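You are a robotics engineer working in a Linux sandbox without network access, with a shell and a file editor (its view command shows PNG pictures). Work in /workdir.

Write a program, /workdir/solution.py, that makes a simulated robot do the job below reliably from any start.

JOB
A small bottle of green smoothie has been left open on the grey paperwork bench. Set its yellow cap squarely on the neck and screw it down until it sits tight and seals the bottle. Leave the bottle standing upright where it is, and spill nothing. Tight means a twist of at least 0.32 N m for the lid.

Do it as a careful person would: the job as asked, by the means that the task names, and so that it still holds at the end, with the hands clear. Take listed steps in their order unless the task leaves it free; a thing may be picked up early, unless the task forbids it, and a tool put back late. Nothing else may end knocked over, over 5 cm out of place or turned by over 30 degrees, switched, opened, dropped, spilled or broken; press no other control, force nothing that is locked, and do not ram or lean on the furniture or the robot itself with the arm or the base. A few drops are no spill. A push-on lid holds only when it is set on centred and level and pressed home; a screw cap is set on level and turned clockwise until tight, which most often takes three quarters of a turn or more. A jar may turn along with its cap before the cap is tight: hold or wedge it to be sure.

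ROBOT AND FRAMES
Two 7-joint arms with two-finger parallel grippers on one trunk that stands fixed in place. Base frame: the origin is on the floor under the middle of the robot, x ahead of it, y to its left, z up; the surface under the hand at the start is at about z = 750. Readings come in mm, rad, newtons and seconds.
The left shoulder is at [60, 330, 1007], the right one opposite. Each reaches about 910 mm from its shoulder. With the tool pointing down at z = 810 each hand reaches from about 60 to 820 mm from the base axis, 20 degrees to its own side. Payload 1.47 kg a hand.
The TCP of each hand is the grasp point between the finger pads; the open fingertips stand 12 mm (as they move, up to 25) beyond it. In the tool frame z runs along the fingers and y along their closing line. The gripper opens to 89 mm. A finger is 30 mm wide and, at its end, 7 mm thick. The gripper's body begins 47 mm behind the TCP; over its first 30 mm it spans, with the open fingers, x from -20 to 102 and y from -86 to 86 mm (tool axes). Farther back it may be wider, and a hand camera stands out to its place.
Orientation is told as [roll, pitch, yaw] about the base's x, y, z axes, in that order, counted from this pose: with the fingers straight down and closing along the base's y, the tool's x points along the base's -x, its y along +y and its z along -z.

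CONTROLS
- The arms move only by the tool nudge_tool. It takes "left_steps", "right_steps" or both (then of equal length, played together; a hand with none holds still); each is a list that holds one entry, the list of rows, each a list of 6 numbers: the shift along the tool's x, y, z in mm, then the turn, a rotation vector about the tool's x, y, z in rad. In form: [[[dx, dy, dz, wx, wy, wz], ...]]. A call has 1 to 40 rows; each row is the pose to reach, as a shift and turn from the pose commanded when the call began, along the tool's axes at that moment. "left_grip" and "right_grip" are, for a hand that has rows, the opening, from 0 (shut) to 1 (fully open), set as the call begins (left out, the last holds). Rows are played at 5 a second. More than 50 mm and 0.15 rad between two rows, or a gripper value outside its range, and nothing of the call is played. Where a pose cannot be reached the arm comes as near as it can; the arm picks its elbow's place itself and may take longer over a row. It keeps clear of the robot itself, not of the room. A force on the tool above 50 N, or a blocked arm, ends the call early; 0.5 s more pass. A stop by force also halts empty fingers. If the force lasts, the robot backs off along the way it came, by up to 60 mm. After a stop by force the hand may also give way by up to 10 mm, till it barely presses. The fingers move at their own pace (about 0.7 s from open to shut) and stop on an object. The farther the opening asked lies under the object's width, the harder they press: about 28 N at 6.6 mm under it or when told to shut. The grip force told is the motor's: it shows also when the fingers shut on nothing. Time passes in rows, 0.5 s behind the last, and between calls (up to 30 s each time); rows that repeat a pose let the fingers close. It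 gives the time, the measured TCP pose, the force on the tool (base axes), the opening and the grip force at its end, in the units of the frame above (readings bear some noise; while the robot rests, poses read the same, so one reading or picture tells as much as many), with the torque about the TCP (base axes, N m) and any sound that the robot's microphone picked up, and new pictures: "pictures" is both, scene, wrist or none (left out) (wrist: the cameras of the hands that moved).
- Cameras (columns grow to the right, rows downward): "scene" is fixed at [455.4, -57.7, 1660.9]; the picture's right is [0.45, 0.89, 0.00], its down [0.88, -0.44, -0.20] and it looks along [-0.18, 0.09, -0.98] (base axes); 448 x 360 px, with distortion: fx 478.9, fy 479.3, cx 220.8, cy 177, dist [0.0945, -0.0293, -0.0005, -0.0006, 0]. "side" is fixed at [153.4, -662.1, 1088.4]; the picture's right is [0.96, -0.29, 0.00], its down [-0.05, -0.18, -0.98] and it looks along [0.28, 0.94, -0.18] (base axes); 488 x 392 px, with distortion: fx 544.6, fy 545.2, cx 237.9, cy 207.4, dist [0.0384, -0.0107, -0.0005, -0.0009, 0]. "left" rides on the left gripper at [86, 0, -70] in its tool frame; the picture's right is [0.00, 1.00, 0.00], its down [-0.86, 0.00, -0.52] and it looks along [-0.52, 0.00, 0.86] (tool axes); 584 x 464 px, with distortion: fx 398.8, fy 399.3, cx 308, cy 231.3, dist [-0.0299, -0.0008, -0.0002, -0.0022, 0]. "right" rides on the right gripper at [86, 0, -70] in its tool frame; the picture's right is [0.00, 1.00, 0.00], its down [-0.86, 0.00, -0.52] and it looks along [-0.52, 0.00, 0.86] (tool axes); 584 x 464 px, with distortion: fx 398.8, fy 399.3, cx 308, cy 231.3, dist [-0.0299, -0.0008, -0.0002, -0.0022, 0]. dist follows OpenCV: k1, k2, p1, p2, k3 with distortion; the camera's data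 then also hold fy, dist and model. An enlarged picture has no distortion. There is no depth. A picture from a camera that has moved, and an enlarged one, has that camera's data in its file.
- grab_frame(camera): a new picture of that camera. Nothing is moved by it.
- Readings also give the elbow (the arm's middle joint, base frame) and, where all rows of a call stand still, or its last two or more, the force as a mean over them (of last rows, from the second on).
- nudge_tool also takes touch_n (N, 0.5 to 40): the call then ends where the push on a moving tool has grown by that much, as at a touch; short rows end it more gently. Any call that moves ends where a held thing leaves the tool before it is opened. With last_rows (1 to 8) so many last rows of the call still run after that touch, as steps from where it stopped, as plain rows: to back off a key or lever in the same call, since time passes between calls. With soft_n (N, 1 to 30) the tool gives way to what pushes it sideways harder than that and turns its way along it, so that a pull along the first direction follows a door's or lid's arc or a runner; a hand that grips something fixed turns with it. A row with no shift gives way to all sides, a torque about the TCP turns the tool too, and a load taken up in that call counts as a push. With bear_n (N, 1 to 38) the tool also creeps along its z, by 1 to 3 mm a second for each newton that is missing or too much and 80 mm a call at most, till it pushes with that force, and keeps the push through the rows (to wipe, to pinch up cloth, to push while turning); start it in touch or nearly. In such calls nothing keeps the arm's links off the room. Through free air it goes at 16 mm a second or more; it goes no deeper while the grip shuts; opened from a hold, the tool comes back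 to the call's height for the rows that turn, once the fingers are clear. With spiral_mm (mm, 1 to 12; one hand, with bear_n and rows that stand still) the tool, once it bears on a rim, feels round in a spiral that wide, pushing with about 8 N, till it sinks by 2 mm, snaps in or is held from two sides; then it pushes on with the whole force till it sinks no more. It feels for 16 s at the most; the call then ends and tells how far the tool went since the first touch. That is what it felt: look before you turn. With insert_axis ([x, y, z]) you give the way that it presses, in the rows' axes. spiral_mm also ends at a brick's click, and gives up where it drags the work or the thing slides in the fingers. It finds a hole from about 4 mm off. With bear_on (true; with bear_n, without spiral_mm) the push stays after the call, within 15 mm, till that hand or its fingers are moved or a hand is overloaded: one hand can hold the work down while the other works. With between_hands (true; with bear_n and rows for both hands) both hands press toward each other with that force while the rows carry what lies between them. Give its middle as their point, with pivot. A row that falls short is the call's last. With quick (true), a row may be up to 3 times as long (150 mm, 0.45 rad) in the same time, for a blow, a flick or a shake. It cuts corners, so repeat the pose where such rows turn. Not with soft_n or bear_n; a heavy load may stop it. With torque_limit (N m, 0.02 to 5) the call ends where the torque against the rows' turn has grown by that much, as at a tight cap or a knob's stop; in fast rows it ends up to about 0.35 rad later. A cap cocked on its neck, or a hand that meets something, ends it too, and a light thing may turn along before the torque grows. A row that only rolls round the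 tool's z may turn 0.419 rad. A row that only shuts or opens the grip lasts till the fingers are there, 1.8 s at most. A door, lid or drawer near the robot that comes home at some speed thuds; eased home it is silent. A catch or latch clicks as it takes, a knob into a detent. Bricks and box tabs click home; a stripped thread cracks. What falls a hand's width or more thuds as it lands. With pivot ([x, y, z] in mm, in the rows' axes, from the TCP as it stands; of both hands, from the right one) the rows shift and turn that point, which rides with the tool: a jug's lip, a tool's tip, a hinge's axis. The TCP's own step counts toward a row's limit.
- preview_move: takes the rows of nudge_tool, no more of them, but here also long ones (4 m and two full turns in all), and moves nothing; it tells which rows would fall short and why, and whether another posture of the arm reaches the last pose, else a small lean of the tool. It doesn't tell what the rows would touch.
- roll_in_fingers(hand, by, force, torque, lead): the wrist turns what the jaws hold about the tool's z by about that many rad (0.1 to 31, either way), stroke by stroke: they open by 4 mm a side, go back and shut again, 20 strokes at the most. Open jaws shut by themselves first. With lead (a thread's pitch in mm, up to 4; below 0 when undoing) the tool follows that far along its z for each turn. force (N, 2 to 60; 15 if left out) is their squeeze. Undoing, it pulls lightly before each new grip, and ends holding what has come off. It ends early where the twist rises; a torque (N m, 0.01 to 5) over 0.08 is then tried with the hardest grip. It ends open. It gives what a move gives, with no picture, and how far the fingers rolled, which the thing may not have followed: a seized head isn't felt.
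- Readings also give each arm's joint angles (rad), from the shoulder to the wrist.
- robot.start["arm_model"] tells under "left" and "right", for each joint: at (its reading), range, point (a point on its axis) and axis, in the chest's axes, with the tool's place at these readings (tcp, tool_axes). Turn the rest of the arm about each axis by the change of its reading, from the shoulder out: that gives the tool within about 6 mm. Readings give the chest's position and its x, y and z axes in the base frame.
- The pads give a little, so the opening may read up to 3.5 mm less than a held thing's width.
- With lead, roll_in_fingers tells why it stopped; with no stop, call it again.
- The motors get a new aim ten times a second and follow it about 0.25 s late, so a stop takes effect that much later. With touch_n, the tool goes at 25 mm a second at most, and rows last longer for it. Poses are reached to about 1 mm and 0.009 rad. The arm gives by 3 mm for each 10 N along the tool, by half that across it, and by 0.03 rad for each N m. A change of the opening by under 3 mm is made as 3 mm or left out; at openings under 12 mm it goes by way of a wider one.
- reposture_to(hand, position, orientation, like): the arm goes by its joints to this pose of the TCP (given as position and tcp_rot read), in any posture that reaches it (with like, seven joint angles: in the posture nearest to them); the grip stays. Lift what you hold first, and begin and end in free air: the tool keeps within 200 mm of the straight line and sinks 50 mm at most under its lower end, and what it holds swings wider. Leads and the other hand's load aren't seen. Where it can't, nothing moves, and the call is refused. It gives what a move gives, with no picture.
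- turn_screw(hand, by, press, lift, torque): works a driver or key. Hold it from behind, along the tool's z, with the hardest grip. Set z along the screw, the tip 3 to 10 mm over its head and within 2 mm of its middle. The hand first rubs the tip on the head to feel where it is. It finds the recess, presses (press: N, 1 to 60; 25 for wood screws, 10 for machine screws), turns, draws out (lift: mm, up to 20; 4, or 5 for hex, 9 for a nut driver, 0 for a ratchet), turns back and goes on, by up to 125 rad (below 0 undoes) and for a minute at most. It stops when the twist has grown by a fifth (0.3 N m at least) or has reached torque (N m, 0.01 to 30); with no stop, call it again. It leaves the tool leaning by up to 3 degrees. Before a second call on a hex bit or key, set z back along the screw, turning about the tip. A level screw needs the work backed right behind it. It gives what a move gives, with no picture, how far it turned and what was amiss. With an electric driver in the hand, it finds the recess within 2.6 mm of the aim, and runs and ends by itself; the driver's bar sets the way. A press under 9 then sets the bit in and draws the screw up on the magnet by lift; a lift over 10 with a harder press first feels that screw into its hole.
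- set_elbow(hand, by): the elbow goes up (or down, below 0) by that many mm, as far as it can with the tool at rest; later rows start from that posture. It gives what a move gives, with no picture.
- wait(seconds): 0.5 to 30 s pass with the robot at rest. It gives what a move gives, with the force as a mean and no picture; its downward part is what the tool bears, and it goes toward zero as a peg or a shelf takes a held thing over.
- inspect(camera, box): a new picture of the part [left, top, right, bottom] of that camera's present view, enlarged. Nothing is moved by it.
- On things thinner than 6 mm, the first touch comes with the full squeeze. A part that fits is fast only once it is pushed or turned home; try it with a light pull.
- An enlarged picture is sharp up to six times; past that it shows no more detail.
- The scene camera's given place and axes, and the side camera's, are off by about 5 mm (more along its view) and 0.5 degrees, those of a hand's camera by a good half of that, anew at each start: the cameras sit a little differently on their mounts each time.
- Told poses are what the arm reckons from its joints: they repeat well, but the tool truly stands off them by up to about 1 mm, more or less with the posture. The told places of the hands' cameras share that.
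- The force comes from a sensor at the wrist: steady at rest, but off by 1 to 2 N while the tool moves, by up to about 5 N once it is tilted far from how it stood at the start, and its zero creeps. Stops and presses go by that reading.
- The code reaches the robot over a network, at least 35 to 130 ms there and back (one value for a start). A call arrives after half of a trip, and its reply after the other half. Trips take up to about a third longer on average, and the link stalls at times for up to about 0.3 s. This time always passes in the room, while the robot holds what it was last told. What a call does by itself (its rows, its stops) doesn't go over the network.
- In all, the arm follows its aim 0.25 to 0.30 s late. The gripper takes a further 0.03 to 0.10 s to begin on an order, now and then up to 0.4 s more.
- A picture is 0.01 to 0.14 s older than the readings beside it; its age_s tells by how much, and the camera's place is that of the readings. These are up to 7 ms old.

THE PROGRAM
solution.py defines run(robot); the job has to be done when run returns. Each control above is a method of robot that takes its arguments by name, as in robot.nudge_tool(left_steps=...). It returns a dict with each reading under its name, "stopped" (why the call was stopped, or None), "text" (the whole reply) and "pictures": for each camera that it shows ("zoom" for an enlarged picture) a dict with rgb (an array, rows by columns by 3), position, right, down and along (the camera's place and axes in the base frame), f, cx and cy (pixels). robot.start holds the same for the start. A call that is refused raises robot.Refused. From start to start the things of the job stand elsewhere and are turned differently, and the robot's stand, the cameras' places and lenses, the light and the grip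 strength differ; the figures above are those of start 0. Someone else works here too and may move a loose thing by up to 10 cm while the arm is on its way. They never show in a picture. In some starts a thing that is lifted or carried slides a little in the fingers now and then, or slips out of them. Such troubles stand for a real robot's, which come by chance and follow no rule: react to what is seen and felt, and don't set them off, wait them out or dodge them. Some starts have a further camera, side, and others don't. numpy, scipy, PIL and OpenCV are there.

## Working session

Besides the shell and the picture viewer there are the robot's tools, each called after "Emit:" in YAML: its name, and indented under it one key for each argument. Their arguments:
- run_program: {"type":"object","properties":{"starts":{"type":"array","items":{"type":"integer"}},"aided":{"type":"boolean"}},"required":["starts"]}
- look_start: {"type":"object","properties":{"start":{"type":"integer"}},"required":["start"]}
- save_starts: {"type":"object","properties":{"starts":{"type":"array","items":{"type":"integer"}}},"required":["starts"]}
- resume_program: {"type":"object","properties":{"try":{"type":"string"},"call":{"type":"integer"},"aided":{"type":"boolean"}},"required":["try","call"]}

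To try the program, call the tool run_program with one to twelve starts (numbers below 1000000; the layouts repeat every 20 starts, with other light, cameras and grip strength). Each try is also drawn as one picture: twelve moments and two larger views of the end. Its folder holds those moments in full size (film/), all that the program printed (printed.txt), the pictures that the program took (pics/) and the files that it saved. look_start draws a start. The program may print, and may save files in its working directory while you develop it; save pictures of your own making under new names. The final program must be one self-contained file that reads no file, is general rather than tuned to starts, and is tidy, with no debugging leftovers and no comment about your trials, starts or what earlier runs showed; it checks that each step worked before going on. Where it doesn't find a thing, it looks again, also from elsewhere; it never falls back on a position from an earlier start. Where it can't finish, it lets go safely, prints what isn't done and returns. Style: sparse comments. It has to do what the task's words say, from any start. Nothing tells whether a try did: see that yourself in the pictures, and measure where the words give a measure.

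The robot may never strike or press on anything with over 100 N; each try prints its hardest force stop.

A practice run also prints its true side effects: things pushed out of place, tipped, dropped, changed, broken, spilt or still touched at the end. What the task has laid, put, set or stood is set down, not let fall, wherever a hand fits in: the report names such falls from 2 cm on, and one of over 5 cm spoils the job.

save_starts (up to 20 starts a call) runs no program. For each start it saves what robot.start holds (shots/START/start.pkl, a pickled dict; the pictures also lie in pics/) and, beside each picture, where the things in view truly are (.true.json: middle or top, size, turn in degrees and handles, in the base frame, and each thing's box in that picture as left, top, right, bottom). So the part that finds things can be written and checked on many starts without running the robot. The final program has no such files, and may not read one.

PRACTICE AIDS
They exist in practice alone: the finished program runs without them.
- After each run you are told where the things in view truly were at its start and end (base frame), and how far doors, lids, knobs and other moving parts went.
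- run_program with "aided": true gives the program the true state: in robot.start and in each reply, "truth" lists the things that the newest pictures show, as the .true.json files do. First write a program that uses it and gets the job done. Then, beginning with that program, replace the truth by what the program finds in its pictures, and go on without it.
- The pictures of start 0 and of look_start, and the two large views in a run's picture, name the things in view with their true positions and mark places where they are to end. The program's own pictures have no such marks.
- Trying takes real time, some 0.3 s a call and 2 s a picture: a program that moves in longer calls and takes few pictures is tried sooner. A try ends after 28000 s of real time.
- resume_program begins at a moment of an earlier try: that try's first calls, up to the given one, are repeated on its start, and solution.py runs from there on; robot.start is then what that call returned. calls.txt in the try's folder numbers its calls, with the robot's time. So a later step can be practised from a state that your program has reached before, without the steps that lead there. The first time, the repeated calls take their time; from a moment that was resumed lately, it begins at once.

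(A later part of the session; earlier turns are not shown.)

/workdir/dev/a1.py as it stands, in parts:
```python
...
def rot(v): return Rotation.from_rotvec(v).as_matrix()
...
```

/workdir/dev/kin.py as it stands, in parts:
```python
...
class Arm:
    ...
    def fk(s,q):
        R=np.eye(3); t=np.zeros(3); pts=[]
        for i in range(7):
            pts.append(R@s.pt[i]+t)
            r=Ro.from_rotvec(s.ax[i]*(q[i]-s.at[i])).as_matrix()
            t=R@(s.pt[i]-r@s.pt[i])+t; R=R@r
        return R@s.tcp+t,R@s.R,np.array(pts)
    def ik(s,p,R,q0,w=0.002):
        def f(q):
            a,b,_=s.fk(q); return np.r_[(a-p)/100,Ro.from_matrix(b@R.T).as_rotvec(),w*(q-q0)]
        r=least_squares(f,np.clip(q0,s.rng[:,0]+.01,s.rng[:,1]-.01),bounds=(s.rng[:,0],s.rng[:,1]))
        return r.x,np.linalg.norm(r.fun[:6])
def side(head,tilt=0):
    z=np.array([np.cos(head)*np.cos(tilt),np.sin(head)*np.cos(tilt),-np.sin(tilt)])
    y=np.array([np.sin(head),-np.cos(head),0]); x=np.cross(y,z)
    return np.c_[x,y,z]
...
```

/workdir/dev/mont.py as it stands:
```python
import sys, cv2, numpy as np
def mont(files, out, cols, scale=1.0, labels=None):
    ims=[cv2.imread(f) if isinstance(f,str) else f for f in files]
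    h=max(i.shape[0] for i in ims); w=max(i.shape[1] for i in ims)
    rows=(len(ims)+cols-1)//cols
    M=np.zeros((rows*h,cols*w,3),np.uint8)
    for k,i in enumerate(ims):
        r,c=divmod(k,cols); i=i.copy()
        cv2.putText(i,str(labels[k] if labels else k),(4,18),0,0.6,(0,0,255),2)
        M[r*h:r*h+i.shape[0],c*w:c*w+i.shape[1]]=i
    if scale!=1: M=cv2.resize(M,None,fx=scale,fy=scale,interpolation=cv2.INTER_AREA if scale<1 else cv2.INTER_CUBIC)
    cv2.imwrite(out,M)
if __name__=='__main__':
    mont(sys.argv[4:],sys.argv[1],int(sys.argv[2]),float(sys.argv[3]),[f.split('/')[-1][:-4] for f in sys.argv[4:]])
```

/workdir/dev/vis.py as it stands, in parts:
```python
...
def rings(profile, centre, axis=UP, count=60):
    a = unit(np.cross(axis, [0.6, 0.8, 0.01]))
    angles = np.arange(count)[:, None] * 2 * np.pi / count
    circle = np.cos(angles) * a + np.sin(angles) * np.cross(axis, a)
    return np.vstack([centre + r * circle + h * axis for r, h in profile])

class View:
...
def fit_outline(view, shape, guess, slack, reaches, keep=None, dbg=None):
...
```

View /workdir/dev/m.png

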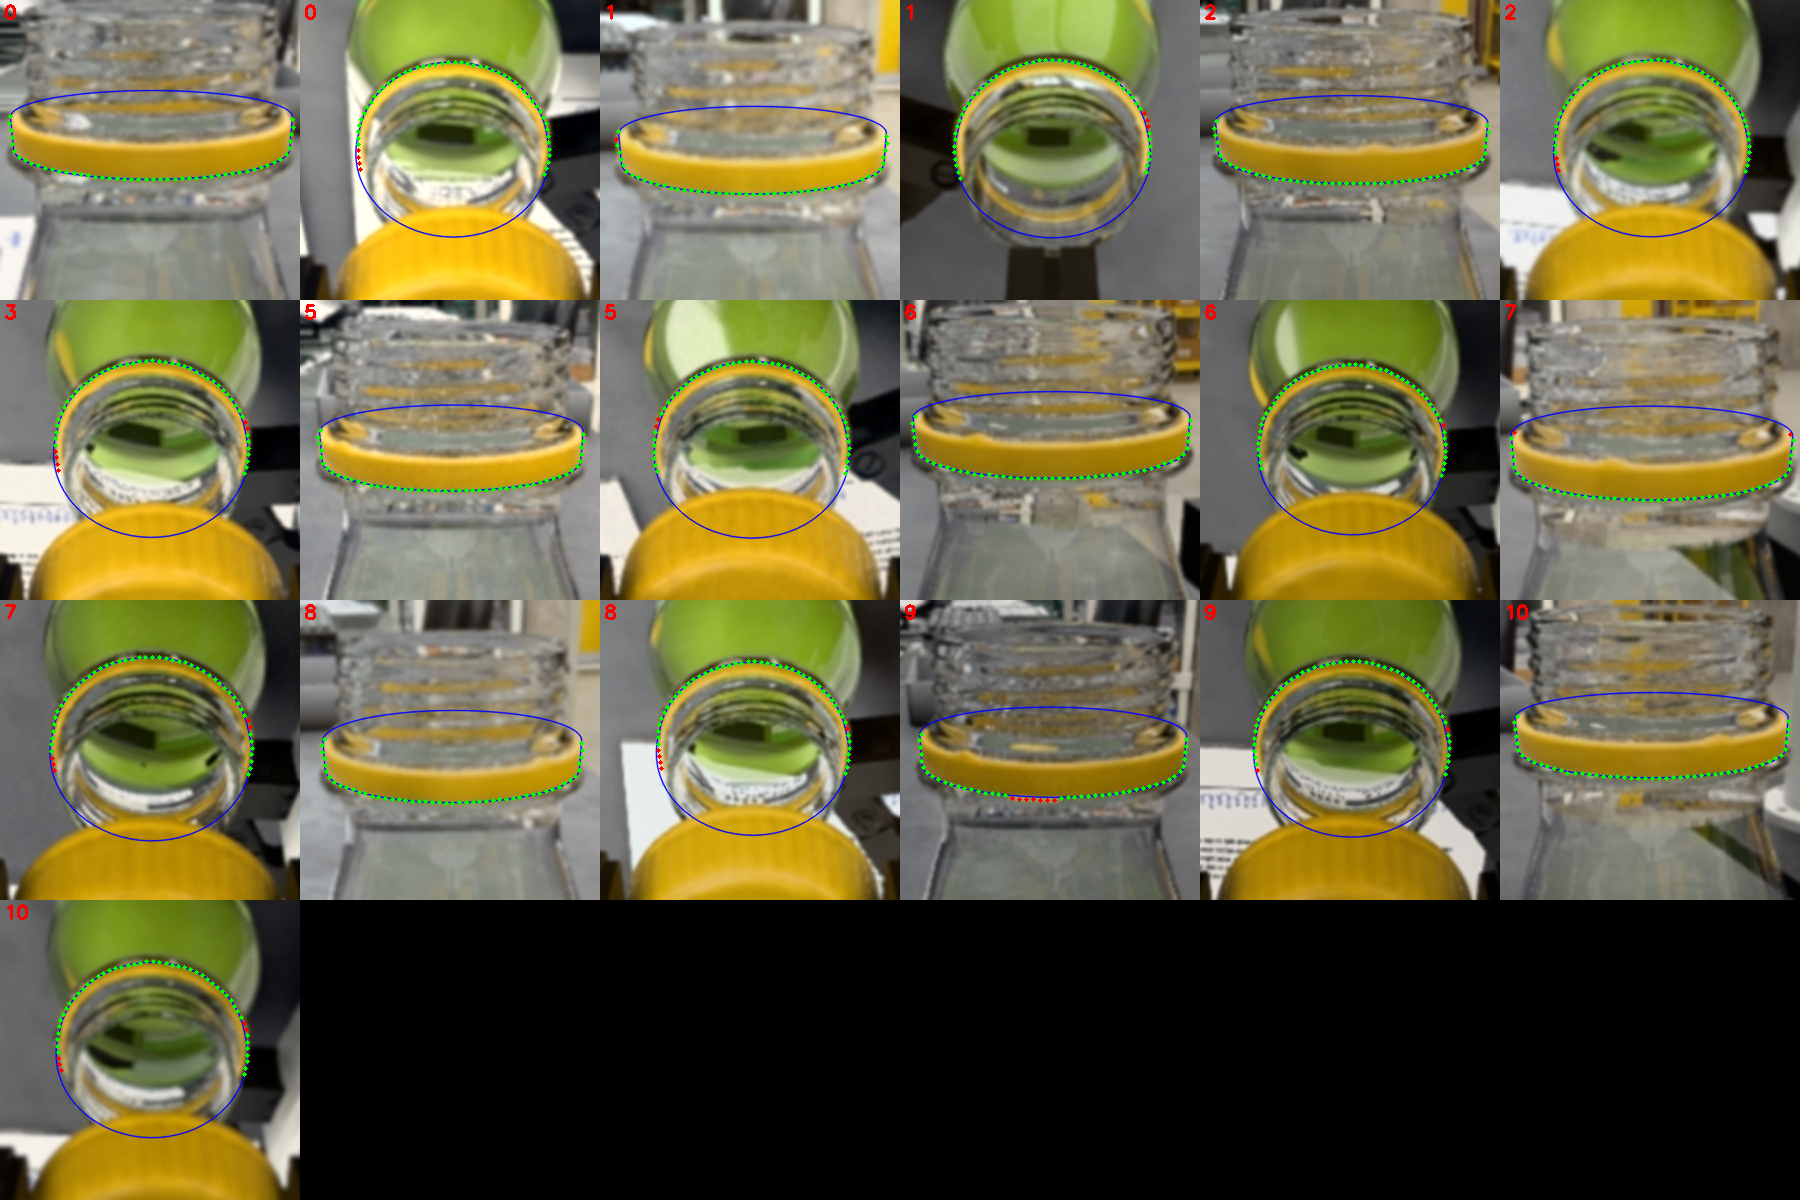

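```bash
cd /workdir; cat > dev/v7.py <<'E'
import pickle,sys,cv2,numpy as np,glob,time
sys.path.insert(0,'dev'); from mont import mont; from vis import *; from v3 import draw
np.set_printoptions(precision=2,suppress=True,linewidth=200)
for s in (1,5,0,8):
    L=pickle.load(open(f'runs/008_start{s}/log.pkl','rb'))
    for x in L:
        t=x['tag']; b=x['truth']['smoothie bottle']; c=x['truth']['lid']; o=''
        if t in('L4','L5','N2L','N1','N2'):
            v=View(x['pic']); o=fit_outline(v,lambda p:rings(COLLAR_PROFILE,p),[*b['centre'][:2],883],np.array([20,20,20.]),[16,6,3,2],keep=(lambda n:n[:,1]>-.5) if x['cam']=='left' else (lambda n:n[:,1]<.3))[0]
        if t in('R0','R1','R2','R4','G0','E'):
            v=View(x['pic']); o=fit_outline(v,lambda p:rings(CAP_PROFILE,p),c['centre'],np.array([20,20,20.]),[16,6,3,2])[0]
        if len(o) or t=='S': print(s,t,b['centre'],b['tilt'],c['centre'],c['tilt'],o,x['p'],'yaw %.0f'%np.degrees(np.arctan2(-x['R'][1,0],-x['R'][0,0])),x['r']['right_joint angles'][6])
E
python3 dev/v7.py
```

```text
1 L4 [442.0, 24.0, 824.0] 0 [440.0, -60.0, 757.0] 0 [443.73  21.14 883.18] [443.08  28.95 820.02] yaw 78 -2.41
1 L5 [441.0, 24.0, 824.0] 0 [440.0, -60.0, 757.0] 0 [442.71  19.04 882.17] [443.13  28.93 820.11] yaw 78 -2.41
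1 R0 [441.0, 24.0, 824.0] 0 [440.0, -60.0, 757.0] 0 [436.29 -61.86 761.18] [439.9  -59.9  989.85] yaw -0 -2.487
1 R1 [441.0, 24.0, 824.0] 0 [440.0, -60.0, 757.0] 0 [440.76 -63.91 760.35] [440.   -59.83 950.  ] yaw 89 2.204
1 R2 [441.0, 24.0, 824.0] 0 [440.0, -60.0, 757.0] 0 [439.92 -62.59 759.79] [439.98 -60.   849.98] yaw 89 2.108
1 R4 [441.0, 24.0, 824.0] 0 [440.0, -60.0, 757.0] 0 [439.81 -62.59 759.14] [439.98 -59.88 778.1 ] yaw 89 1.979
1 G0 [441.0, 24.0, 824.0] 0 [440.0, -60.0, 758.0] 0 [440.08 -62.64 758.93] [439.96 -59.82 778.18] yaw 89 1.983
1 N1 [442.0, 24.0, 824.0] 0 [528.0, 62.0, 761.0] 180 [441.34  23.91 883.75] [441.25  23.85 959.65] yaw 171 0.829
5 L4 [493.0, -16.0, 824.0] 0 [490.0, -110.0, 757.0] 0 [493.38 -20.86 881.85] [493.38 -11.04 819.95] yaw 84 -2.391
5 L5 [492.0, -17.0, 824.0] 0 [490.0, -110.0, 757.0] 0 [493.13 -23.55 881.03] [493.3  -10.95 819.97] yaw 85 -2.391
5 R0 [493.0, -16.0, 824.0] 0 [490.0, -110.0, 757.0] 0 [ 489.94 -112.22  759.4 ] [ 489.95 -110.25  989.8 ] yaw -0 -2.688
5 R1 [493.0, -16.0, 824.0] 0 [490.0, -110.0, 757.0] 0 [ 491.83 -112.75  759.07] [ 490.02 -110.03  950.15] yaw 88 2.009
5 R2 [492.0, -16.0, 824.0] 0 [490.0, -110.0, 757.0] 0 [ 491.56 -113.05  759.96] [ 490.04 -109.9   849.94] yaw 89 1.847
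5 R4 [492.0, -16.0, 824.0] 0 [490.0, -110.0, 757.0] 0 [ 491.47 -113.29  759.6 ] [ 490.08 -109.82  777.98] yaw 88 1.731
5 G0 [493.0, -16.0, 824.0] 0 [490.0, -110.0, 758.0] 0 [ 491.7  -112.72  759.63] [ 490.14 -109.76  778.04] yaw 88 1.731
5 N1 [492.0, -17.0, 824.0] 0 [490.0, -16.0, 939.0] 0 [492.78 -18.39 883.63] [492.02 -17.1  959.98] yaw -12 -2.41
5 N2 [492.0, -17.0, 824.0] 0 [490.0, -16.0, 918.0] 0 [492.48 -18.54 883.7 ] [491.92 -16.98 938.1 ] yaw -12 -2.431
5 N2L [492.0, -17.0, 824.0] 0 [490.0, -16.0, 918.0] 0 [492.98 -23.91 881.02] [493.3  -10.95 819.97] yaw 85 -2.431
5 S [492.0, -17.0, 824.0] 0 [492.0, -17.0, 897.0] 0  [493.4 -18.2 917.7] yaw -12 -2.442
5 E [492.0, -17.0, 824.0] 0 [492.0, -17.0, 894.0] 0 [493.51 -21.61 898.27] [492.7 -18.1 992.2] yaw 83 2.009
0 L4 [485.0, 32.0, 824.0] 0 [440.0, -60.0, 757.0] 0 [486.85  32.73 884.68] [485.51  36.82 820.05] yaw 81 -2.436
0 L5 [484.0, 32.0, 824.0] 0 [440.0, -60.0, 757.0] 0 [485.68  30.69 883.88] [485.48  36.73 820.12] yaw 79 -2.436
0 R0 [484.0, 32.0, 824.0] 0 [440.0, -60.0, 757.0] 0 [440.39 -63.21 759.26] [440.2  -59.85 989.8 ] yaw 0 -2.496
0 R1 [484.0, 32.0, 824.0] 0 [440.0, -60.0, 757.0] 0 [441.42 -60.44 758.55] [440.02 -59.98 949.95] yaw 77 2.419
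0 R2 [484.0, 32.0, 824.0] 0 [440.0, -60.0, 757.0] 0 [441.46 -59.17 757.76] [440.06 -60.06 850.06] yaw 77 2.32
0 R4 [484.0, 32.0, 824.0] 0 [440.0, -60.0, 757.0] 0 [441.17 -58.23 757.45] [440.08 -59.98 778.12] yaw 77 2.192
0 G0 [484.0, 32.0, 824.0] 0 [440.0, -60.0, 758.0] 0 [441.3  -58.48 757.31] [440.02 -59.96 778.16] yaw 77 2.194
0 N1 [484.0, 32.0, 824.0] 0 [484.0, 33.0, 940.0] 0 [485.94  29.82 882.63] [483.98  32.18 959.96] yaw -1 -2.498
0 N2 [484.0, 32.0, 824.0] 0 [483.0, 32.0, 918.0] 0 [486.81  30.25 881.75] [483.88  31.96 938.  ] yaw -1 -2.501
0 N2L [484.0, 32.0, 824.0] 0 [483.0, 32.0, 918.0] 0 [485.67  30.66 883.87] [485.48  36.73 820.12] yaw 79 -2.501
0 S [484.0, 32.0, 824.0] 0 [484.0, 32.0, 897.0] 0  [484.1  31.9 916.7] yaw -1 -2.506
0 E [484.0, 32.0, 824.0] 0 [484.0, 32.0, 894.0] 0 [485.05  31.17 896.67] [483.7  31.9 990.6] yaw 94 1.986
8 L4 [443.0, 46.0, 824.0] 0 [440.0, -60.0, 757.0] 0 [442.8   40.51 877.96] [444.1   50.92 819.92] yaw 79 -2.461
8 L5 [443.0, 46.0, 824.0] 0 [440.0, -60.0, 757.0] 0 [442.52  38.41 876.88] [444.21  51.01 819.88] yaw 79 -2.461
8 R0 [443.0, 46.0, 824.0] 0 [440.0, -60.0, 757.0] 0 [443.3  -60.58 760.64] [440.1 -60.1 990.1] yaw -0 -2.494
8 R1 [443.0, 46.0, 824.0] 0 [440.0, -60.0, 757.0] 0 [440.47 -56.61 759.51] [439.9  -59.9  950.08] yaw 105 1.918
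8 R2 [443.0, 46.0, 824.0] 0 [440.0, -60.0, 757.0] 0 [440.53 -56.66 758.63] [439.9  -60.02 849.96] yaw 105 1.819
8 R4 [443.0, 46.0, 824.0] 0 [440.0, -60.0, 757.0] 0 [440.21 -56.55 757.87] [440.   -60.1  778.04] yaw 105 1.689
8 G0 [443.0, 46.0, 824.0] 0 [440.0, -60.0, 758.0] 0 [440.1  -56.45 757.77] [439.96 -60.22 778.05] yaw 105 1.689
8 N1 [443.0, 46.0, 824.0] 0 [443.0, 46.0, 939.0] 0 [447.29  44.75 882.88] [442.98  46.1  959.86] yaw -1 -2.403
8 N2 [443.0, 46.0, 824.0] 0 [443.0, 46.0, 918.0] 0 [447.71  44.9  882.08] [443.    46.   937.96] yaw -1 -2.41
8 N2L [443.0, 46.0, 824.0] 0 [443.0, 46.0, 918.0] 0 [442.52  38.3  876.83] [444.21  51.01 819.88] yaw 79 -2.41
8 S [443.0, 46.0, 824.0] 0 [443.0, 46.0, 897.0] 0  [442.6  46.1 917.5] yaw -1 -2.412
8 E [443.0, 46.0, 824.0] 0 [443.0, 46.0, 894.0] 0 [444.67  47.77 897.98] [442.   45.6 991. ] yaw 94 2.135
```

```bash
cd /workdir; python3 - <<'E'
import json,glob,collections,numpy as np
D=collections.defaultdict(list)
for s in range(20):
    T={}
    for c in ('scene','right','left','side'):
        for t in json.load(open(f'shots/{s}/pics/000_{c}.true.json'))['things']: T[(t['name'],tuple(t['centre']))]=t
    cx=[t for t in T.values() if t['name']=='set of order forms']
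    for t in T.values(): D[(t['name'],round(t['centre'][1],-1))].append((t['centre'][0],t['size'],t['foot_top_z'][1]))
for k,v in sorted(D.items(),key=lambda kv:kv[0][1]):
    if k[0] in('lid','smoothie bottle'): continue
    print(k,len(v),'x',min(a[0] for a in v),max(a[0] for a in v),v[0][1],'top',max(a[2] for a in v))
E
cat runs/008_start1/calls.txt | tail -12 | cut -c1-200; ls runs/008_start1 runs/008_start1/pics | head -30; cat runs/008_start1/pics/*right.json | head -c 900
```

```text
20 21.4 s nudge_tool
21 21.5 s grab_frame
22 22.7 s nudge_tool
23 22.8 s grab_frame
24 24.7 s nudge_tool
25 24.8 s grab_frame
26 26.6 s nudge_tool
27 26.7 s grab_frame
28 28.4 s nudge_tool
29 29.6 s nudge_tool
30 29.7 s grab_frame
31 29.8 s grab_frame
runs/008_start1:
calls.txt
film
film.png
log.pkl
pics
printed.txt
solution.py

runs/008_start1/pics:
000_left.json
000_left.png
000_right.json
000_right.png
000_scene.json
000_scene.png
000_side.json
000_side.png
002_left.json
002_left.png
004_left.json
004_left.png
007_left.json
007_left.png
009_left.json
009_left.png
012_left.json
012_left.png
015_right.json
015_right.png
{"position": [323.4, -214.4, 1108.8], "right": [0.0004, 1.0, -0.0003], "down": [0.8566, -0.0002, 0.5158], "along": [0.5158, -0.0004, -0.8566], "f": 398.8, "cx": 308.0, "cy": 231.3, "fy": 399.3, "dist": [-0.0299, -0.0008, -0.0002, -0.0022, 0], "model": "radial", "age_s": 0.116}{"position": [353.3, -60.3, 1059.6], "right": [0.0009, 1.0, -0.0], "down": [0.8568, -0.0009, 0.5156], "along": [0.5156, -0.0006, -0.8568], "f": 398.8, "cx": 308.0, "cy": 231.3, "fy": 399.3, "dist": [-0.0299, -0.0008, -0.0002, -0.0022, 0], "model": "radial", "age_s": 0.109}{"position": [437.7, -146.9, 1020.1], "right": [-0.9998, 0.0208, -0.0019], "down": [0.0169, 0.857, 0.5151], "along": [0.0124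, 0.5149, -0.8571], "f": 398.8, "cx": 308.0, "cy": 231.3, "fy": 399.3, "dist": [-0.0299, -0.0008, -0.0002, -0.0022, 0], "model": "radial", "age_s": 0.105}{"position": [437.6, -146.7, 920.3], "right": [-0.9997, 0.0218, -0.0025]Traceback (most recent call last):
  File "<stdin>", line 8, in <module>
KeyError: 'size'
```

```bash
cd /workdir; python3 dev/mont.py dev/m.png 4 0.95 shots/{0,2,5,10,13,16,18,19}/pics/000_side.png
```

```text
(no output)
```

View /workdir/dev/m.png

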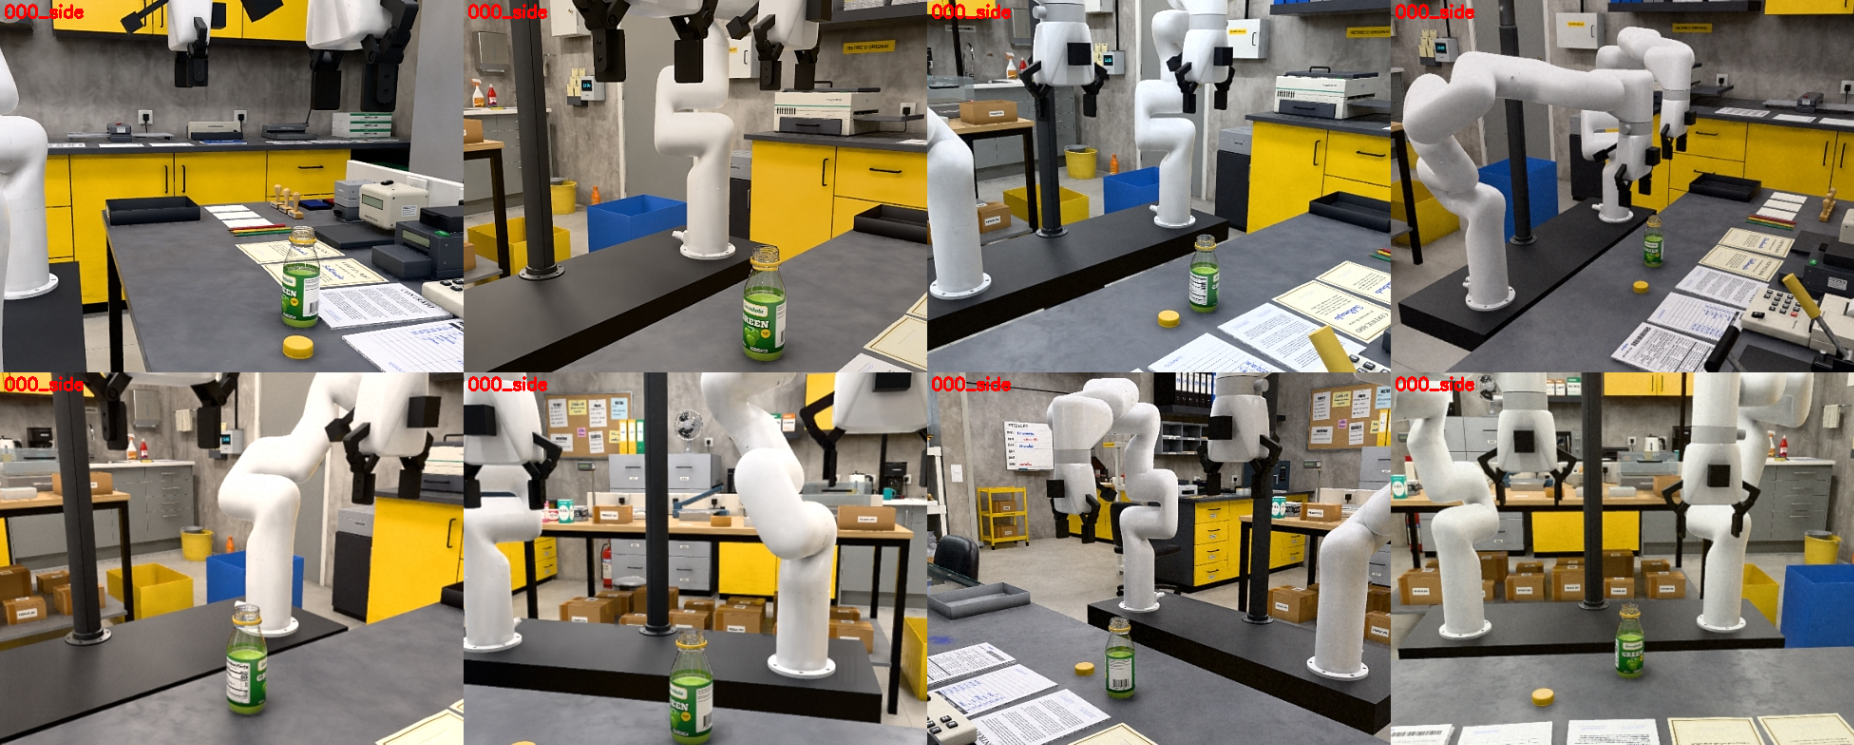

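```bash
cd /workdir; python3 - <<'E'
import json,glob,collections,numpy as np
D=collections.defaultdict(list)
for s in range(20):
    T={}
    for c in ('scene','right','left','side'):
        for t in json.load(open(f'shots/{s}/pics/000_{c}.true.json'))['things']:
            if 'centre' in t and 'size' in t: T[(t['name'],tuple(t['centre']))]=t
    for t in T.values(): D[(t['name'])].append((*t['centre'][:2],t['size'],t['foot_top_z'][1]))
for k,v in sorted(D.items(),key=lambda kv:kv[1][0][1]):
    print(k,len(v),'x',min(a[0] for a in v),max(a[0] for a in v),'y',min(a[1] for a in v),max(a[1] for a in v),v[0][2],'top',max(a[3] for a in v))
E
```

```text
set of invoices 22 x 575.0 675.0 y -330.0 -230.0 [149.0, 211.0, 4.0] top 758.0
set of order forms 16 x 575.0 675.0 y -160.0 -60.0 [149.0, 211.0, 4.0] top 754.0
lid 20 x 390.0 490.0 y -110.0 -10.0 [41.0, 41.0, 15.0] top 765.0
smoothie bottle 20 x 299.0 497.0 y -26.0 184.0 [56.0, 56.0, 148.0] top 898.0
set of contract pages 12 x 575.0 675.0 y 10.0 110.0 [149.0, 211.0, 4.0] top 754.0
```

```bash
cd /workdir; cat > dev/k2.py <<'E'
import sys; sys.path.insert(0,'dev')
from kin import *
np.set_printoptions(precision=2,suppress=True,linewidth=200)
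st=pickle.load(open('shots/0/start.pkl','rb')); A=Arm(st,'right'); L=Arm(st,'left')
DOWN=np.diag([-1.,1,-1]); rot=lambda v:Ro.from_rotvec(v).as_matrix()
def track(A,q,poses):
    out=[]
    for p,R in poses:
        p0,R0,_=A.fk(q); w=Ro.from_matrix(R0.T@R).as_rotvec()
        for t in np.linspace(0,1,13)[1:]: q,e=A.ik(p0+(p-p0)*t,R0@rot(w*t),q)
        out.append((q.copy(),e,A.fk(q)[2][[3,5]].round()))
    return out
for site in ((390,-260),(490,-150),(390,-60),(490,-270)):
  for yaw in (-180,-135,-90):
    R=rot([0,0,np.radians(yaw)])@DOWN; p=np.array([*site,780.])
    r=track(A,A.at,[(p+[0,0,200],rot([0,0,np.radians(yaw/2)])@DOWN),(p+[0,0,200],R),(p,R@rot([0,np.radians(-35),0])),(p,R@rot([0,np.radians(55),0]))])
    print(site,yaw,(R@rot([0,np.radians(-35),0]))[2,0].round(2),*[f'{q} {e:.3f} {pt.ravel()}' for q,e,pt in r[2:]])
q=np.array([0,.6,0,2.25,1.45,1.5,-2.85])
for b,h in (((420,220,970),-104),((300,250,970),-118),((490,150,970),-96)):
  for park in ((420,560,1020),(380,600,1020)):
    R=side(np.radians(h),.04); q1,e=L.ik(np.array(b,float),R,q)
    print(b,park,q1,*[f'{q} {e:.3f} {pt.ravel()}' for q,e,pt in track(L,q1,[(np.array(park,float),R)])])
E
python3 dev/k2.py
```

```text
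(390, -260) -180 -0.57 [ 0.54  0.4  -0.4   2.16  0.23  1.24 -0.03] 0.000 [ 206. -267. 1258.  469. -258. 1026.] [ 0.56 -0.06 -0.22  2.99 -2.73  0.77  3.03] 0.000 [  94. -322. 1302.  231. -269.  983.]
(390, -260) -135 -0.57 [ 0.78  0.36 -0.43  2.23 -0.12  1.14 -0.37] 0.000 [ 181. -241. 1264.  429. -181. 1023.] [ 1.39 -1.1  -2.03  3.07 -0.06 -0.47 -1.65] 0.000 [  58. -606. 1120.  196. -347.  927.]
(390, -260) -90 -0.57 [ 0.97  0.19 -0.47  2.49 -0.59  0.88 -0.61] 0.000 [ 137. -259. 1285.  347. -170. 1018.] [ 0.45  0.37 -0.75  2.51  1.23  1.3  -2.85] 0.000 [ 203. -301. 1267.  368. -420.  981.]
(490, -150) -180 -0.57 [ 0.76  0.8  -0.59  1.58  0.52  1.53 -0.01] 0.000 [ 255. -185. 1179.  569. -149. 1026.] [ 1.24  0.71 -0.48  2.67  0.57 -0.89  0.43] 0.000 [ 157. -125. 1199.  248. -182.  865.]
(490, -150) -135 -0.57 [ 1.    0.83 -0.67  1.59  0.24  1.44 -0.52] 0.000 [ 220. -142. 1174.  525.  -61. 1020.] [ 0.84  0.29 -0.56  2.57  2.42  0.77 -2.73] 0.000 [ 166. -254. 1275.  354. -243.  979.]
(490, -150) -90 -0.57 [ 1.32  0.71 -0.79  1.95 -0.02  1.02 -0.98] 0.000 [ 150. -127. 1205.  427.  -43. 1006.] [ 0.39  0.47 -0.37  2.24  1.41  1.15 -2.63] 0.000 [ 231. -281. 1246.  453. -314.  976.]
(390, -60) -180 -0.57 [ 0.87  0.58 -0.39  1.87  0.49  1.34  0.22] 0.000 [ 205. -188. 1225.  471.  -76. 1025.] [ 2.36  1.08 -1.13  2.77  0.12 -0.31  1.46] 0.000 [ -96. -106. 1125.  183. -136.  914.]
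(390, -60) -135 -0.57 [ 1.08  0.66 -0.43  1.76  0.18  1.4  -0.23] 0.000 [ 182. -149. 1209.  435.   10. 1025.] [ 1.63  0.25 -0.91  2.71  2.9   0.71 -2.83] 0.000 [  95. -226. 1283.  260. -157.  981.]
(390, -60) -90 -0.57 [ 1.34  0.56 -0.51  1.97 -0.14  1.14 -0.64] 0.000 [ 129. -146. 1230.  344.   32. 1017.] [ 0.64  0.29 -0.3   2.53  1.69  0.96 -2.71] 0.000 [ 174. -264. 1274.  358. -223.  978.]
(490, -270) -180 -0.57 [ 0.6   0.73 -0.6   1.71  0.39  1.46 -0.17] 0.000 [ 265. -227. 1196.  570. -257. 1025.] [ 0.44  0.65 -0.16  2.8   0.21 -1.23  0.19] 0.000 [ 261. -244. 1209.  245. -284.  860.]
(490, -270) -135 -0.57 [ 0.88  0.7  -0.68  1.84  0.1   1.26 -0.64] 0.000 [ 226. -183. 1205.  523. -173. 1017.] [ 0.39  0.26 -0.5   2.6   2.03  0.89 -2.73] 0.000 [ 180. -308. 1279.  354. -363.  979.]
(490, -270) -90 -0.57 [ 1.17  0.53 -0.82  2.21 -0.25  0.81 -0.99] 0.000 [ 166. -179. 1241.  426. -163. 1006.] [ 0.09  0.51 -0.37  2.18  1.17  1.28 -2.69] 0.000 [ 246. -333. 1240.  457. -433.  978.]
(420, 220, 970) (420, 560, 1020) [-0.19  0.3  -0.17  2.19  1.08  1.92 -2.61] [-0.76  0.91 -0.28  1.06  0.9   2.63 -2.53] 0.000 [ 240.  522. 1146.  437.  808. 1092.]
(420, 220, 970) (380, 600, 1020) [-0.19  0.3  -0.17  2.19  1.08  1.92 -2.61] [-0.86  0.97 -0.29  0.95  0.83  2.72 -2.6 ] 0.000 [ 226.  544. 1131.  401.  846. 1095.]
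(300, 250, 970) (420, 560, 1020) [-0.21  0.18 -0.22  2.36  0.75  2.03 -2.77] [-0.77  1.12 -0.18  0.67  0.85  2.82 -2.48] 0.000 [ 260.  535. 1087.  493.  798. 1090.]
(300, 250, 970) (380, 600, 1020) [-0.21  0.18 -0.22  2.36  0.75  2.03 -2.77] [-0.88  1.2  -0.12  0.52  0.77  2.91 -2.49] 0.000 [ 241.  559. 1063.  454.  837. 1090.]
(490, 150, 970) (420, 560, 1020) [-0.1   0.34 -0.07  2.15  1.34  1.72 -2.51] [-0.77  0.82 -0.31  1.24  0.95  2.54 -2.52] 0.000 [ 227.  513. 1171.  402.  807. 1092.]
(490, 150, 970) (380, 600, 1020) [-0.1   0.34 -0.07  2.15  1.34  1.72 -2.51] [-0.86  0.88 -0.32  1.13  0.88  2.62 -2.58] 0.000 [ 214.  536. 1156.  365.  847. 1094.]
```

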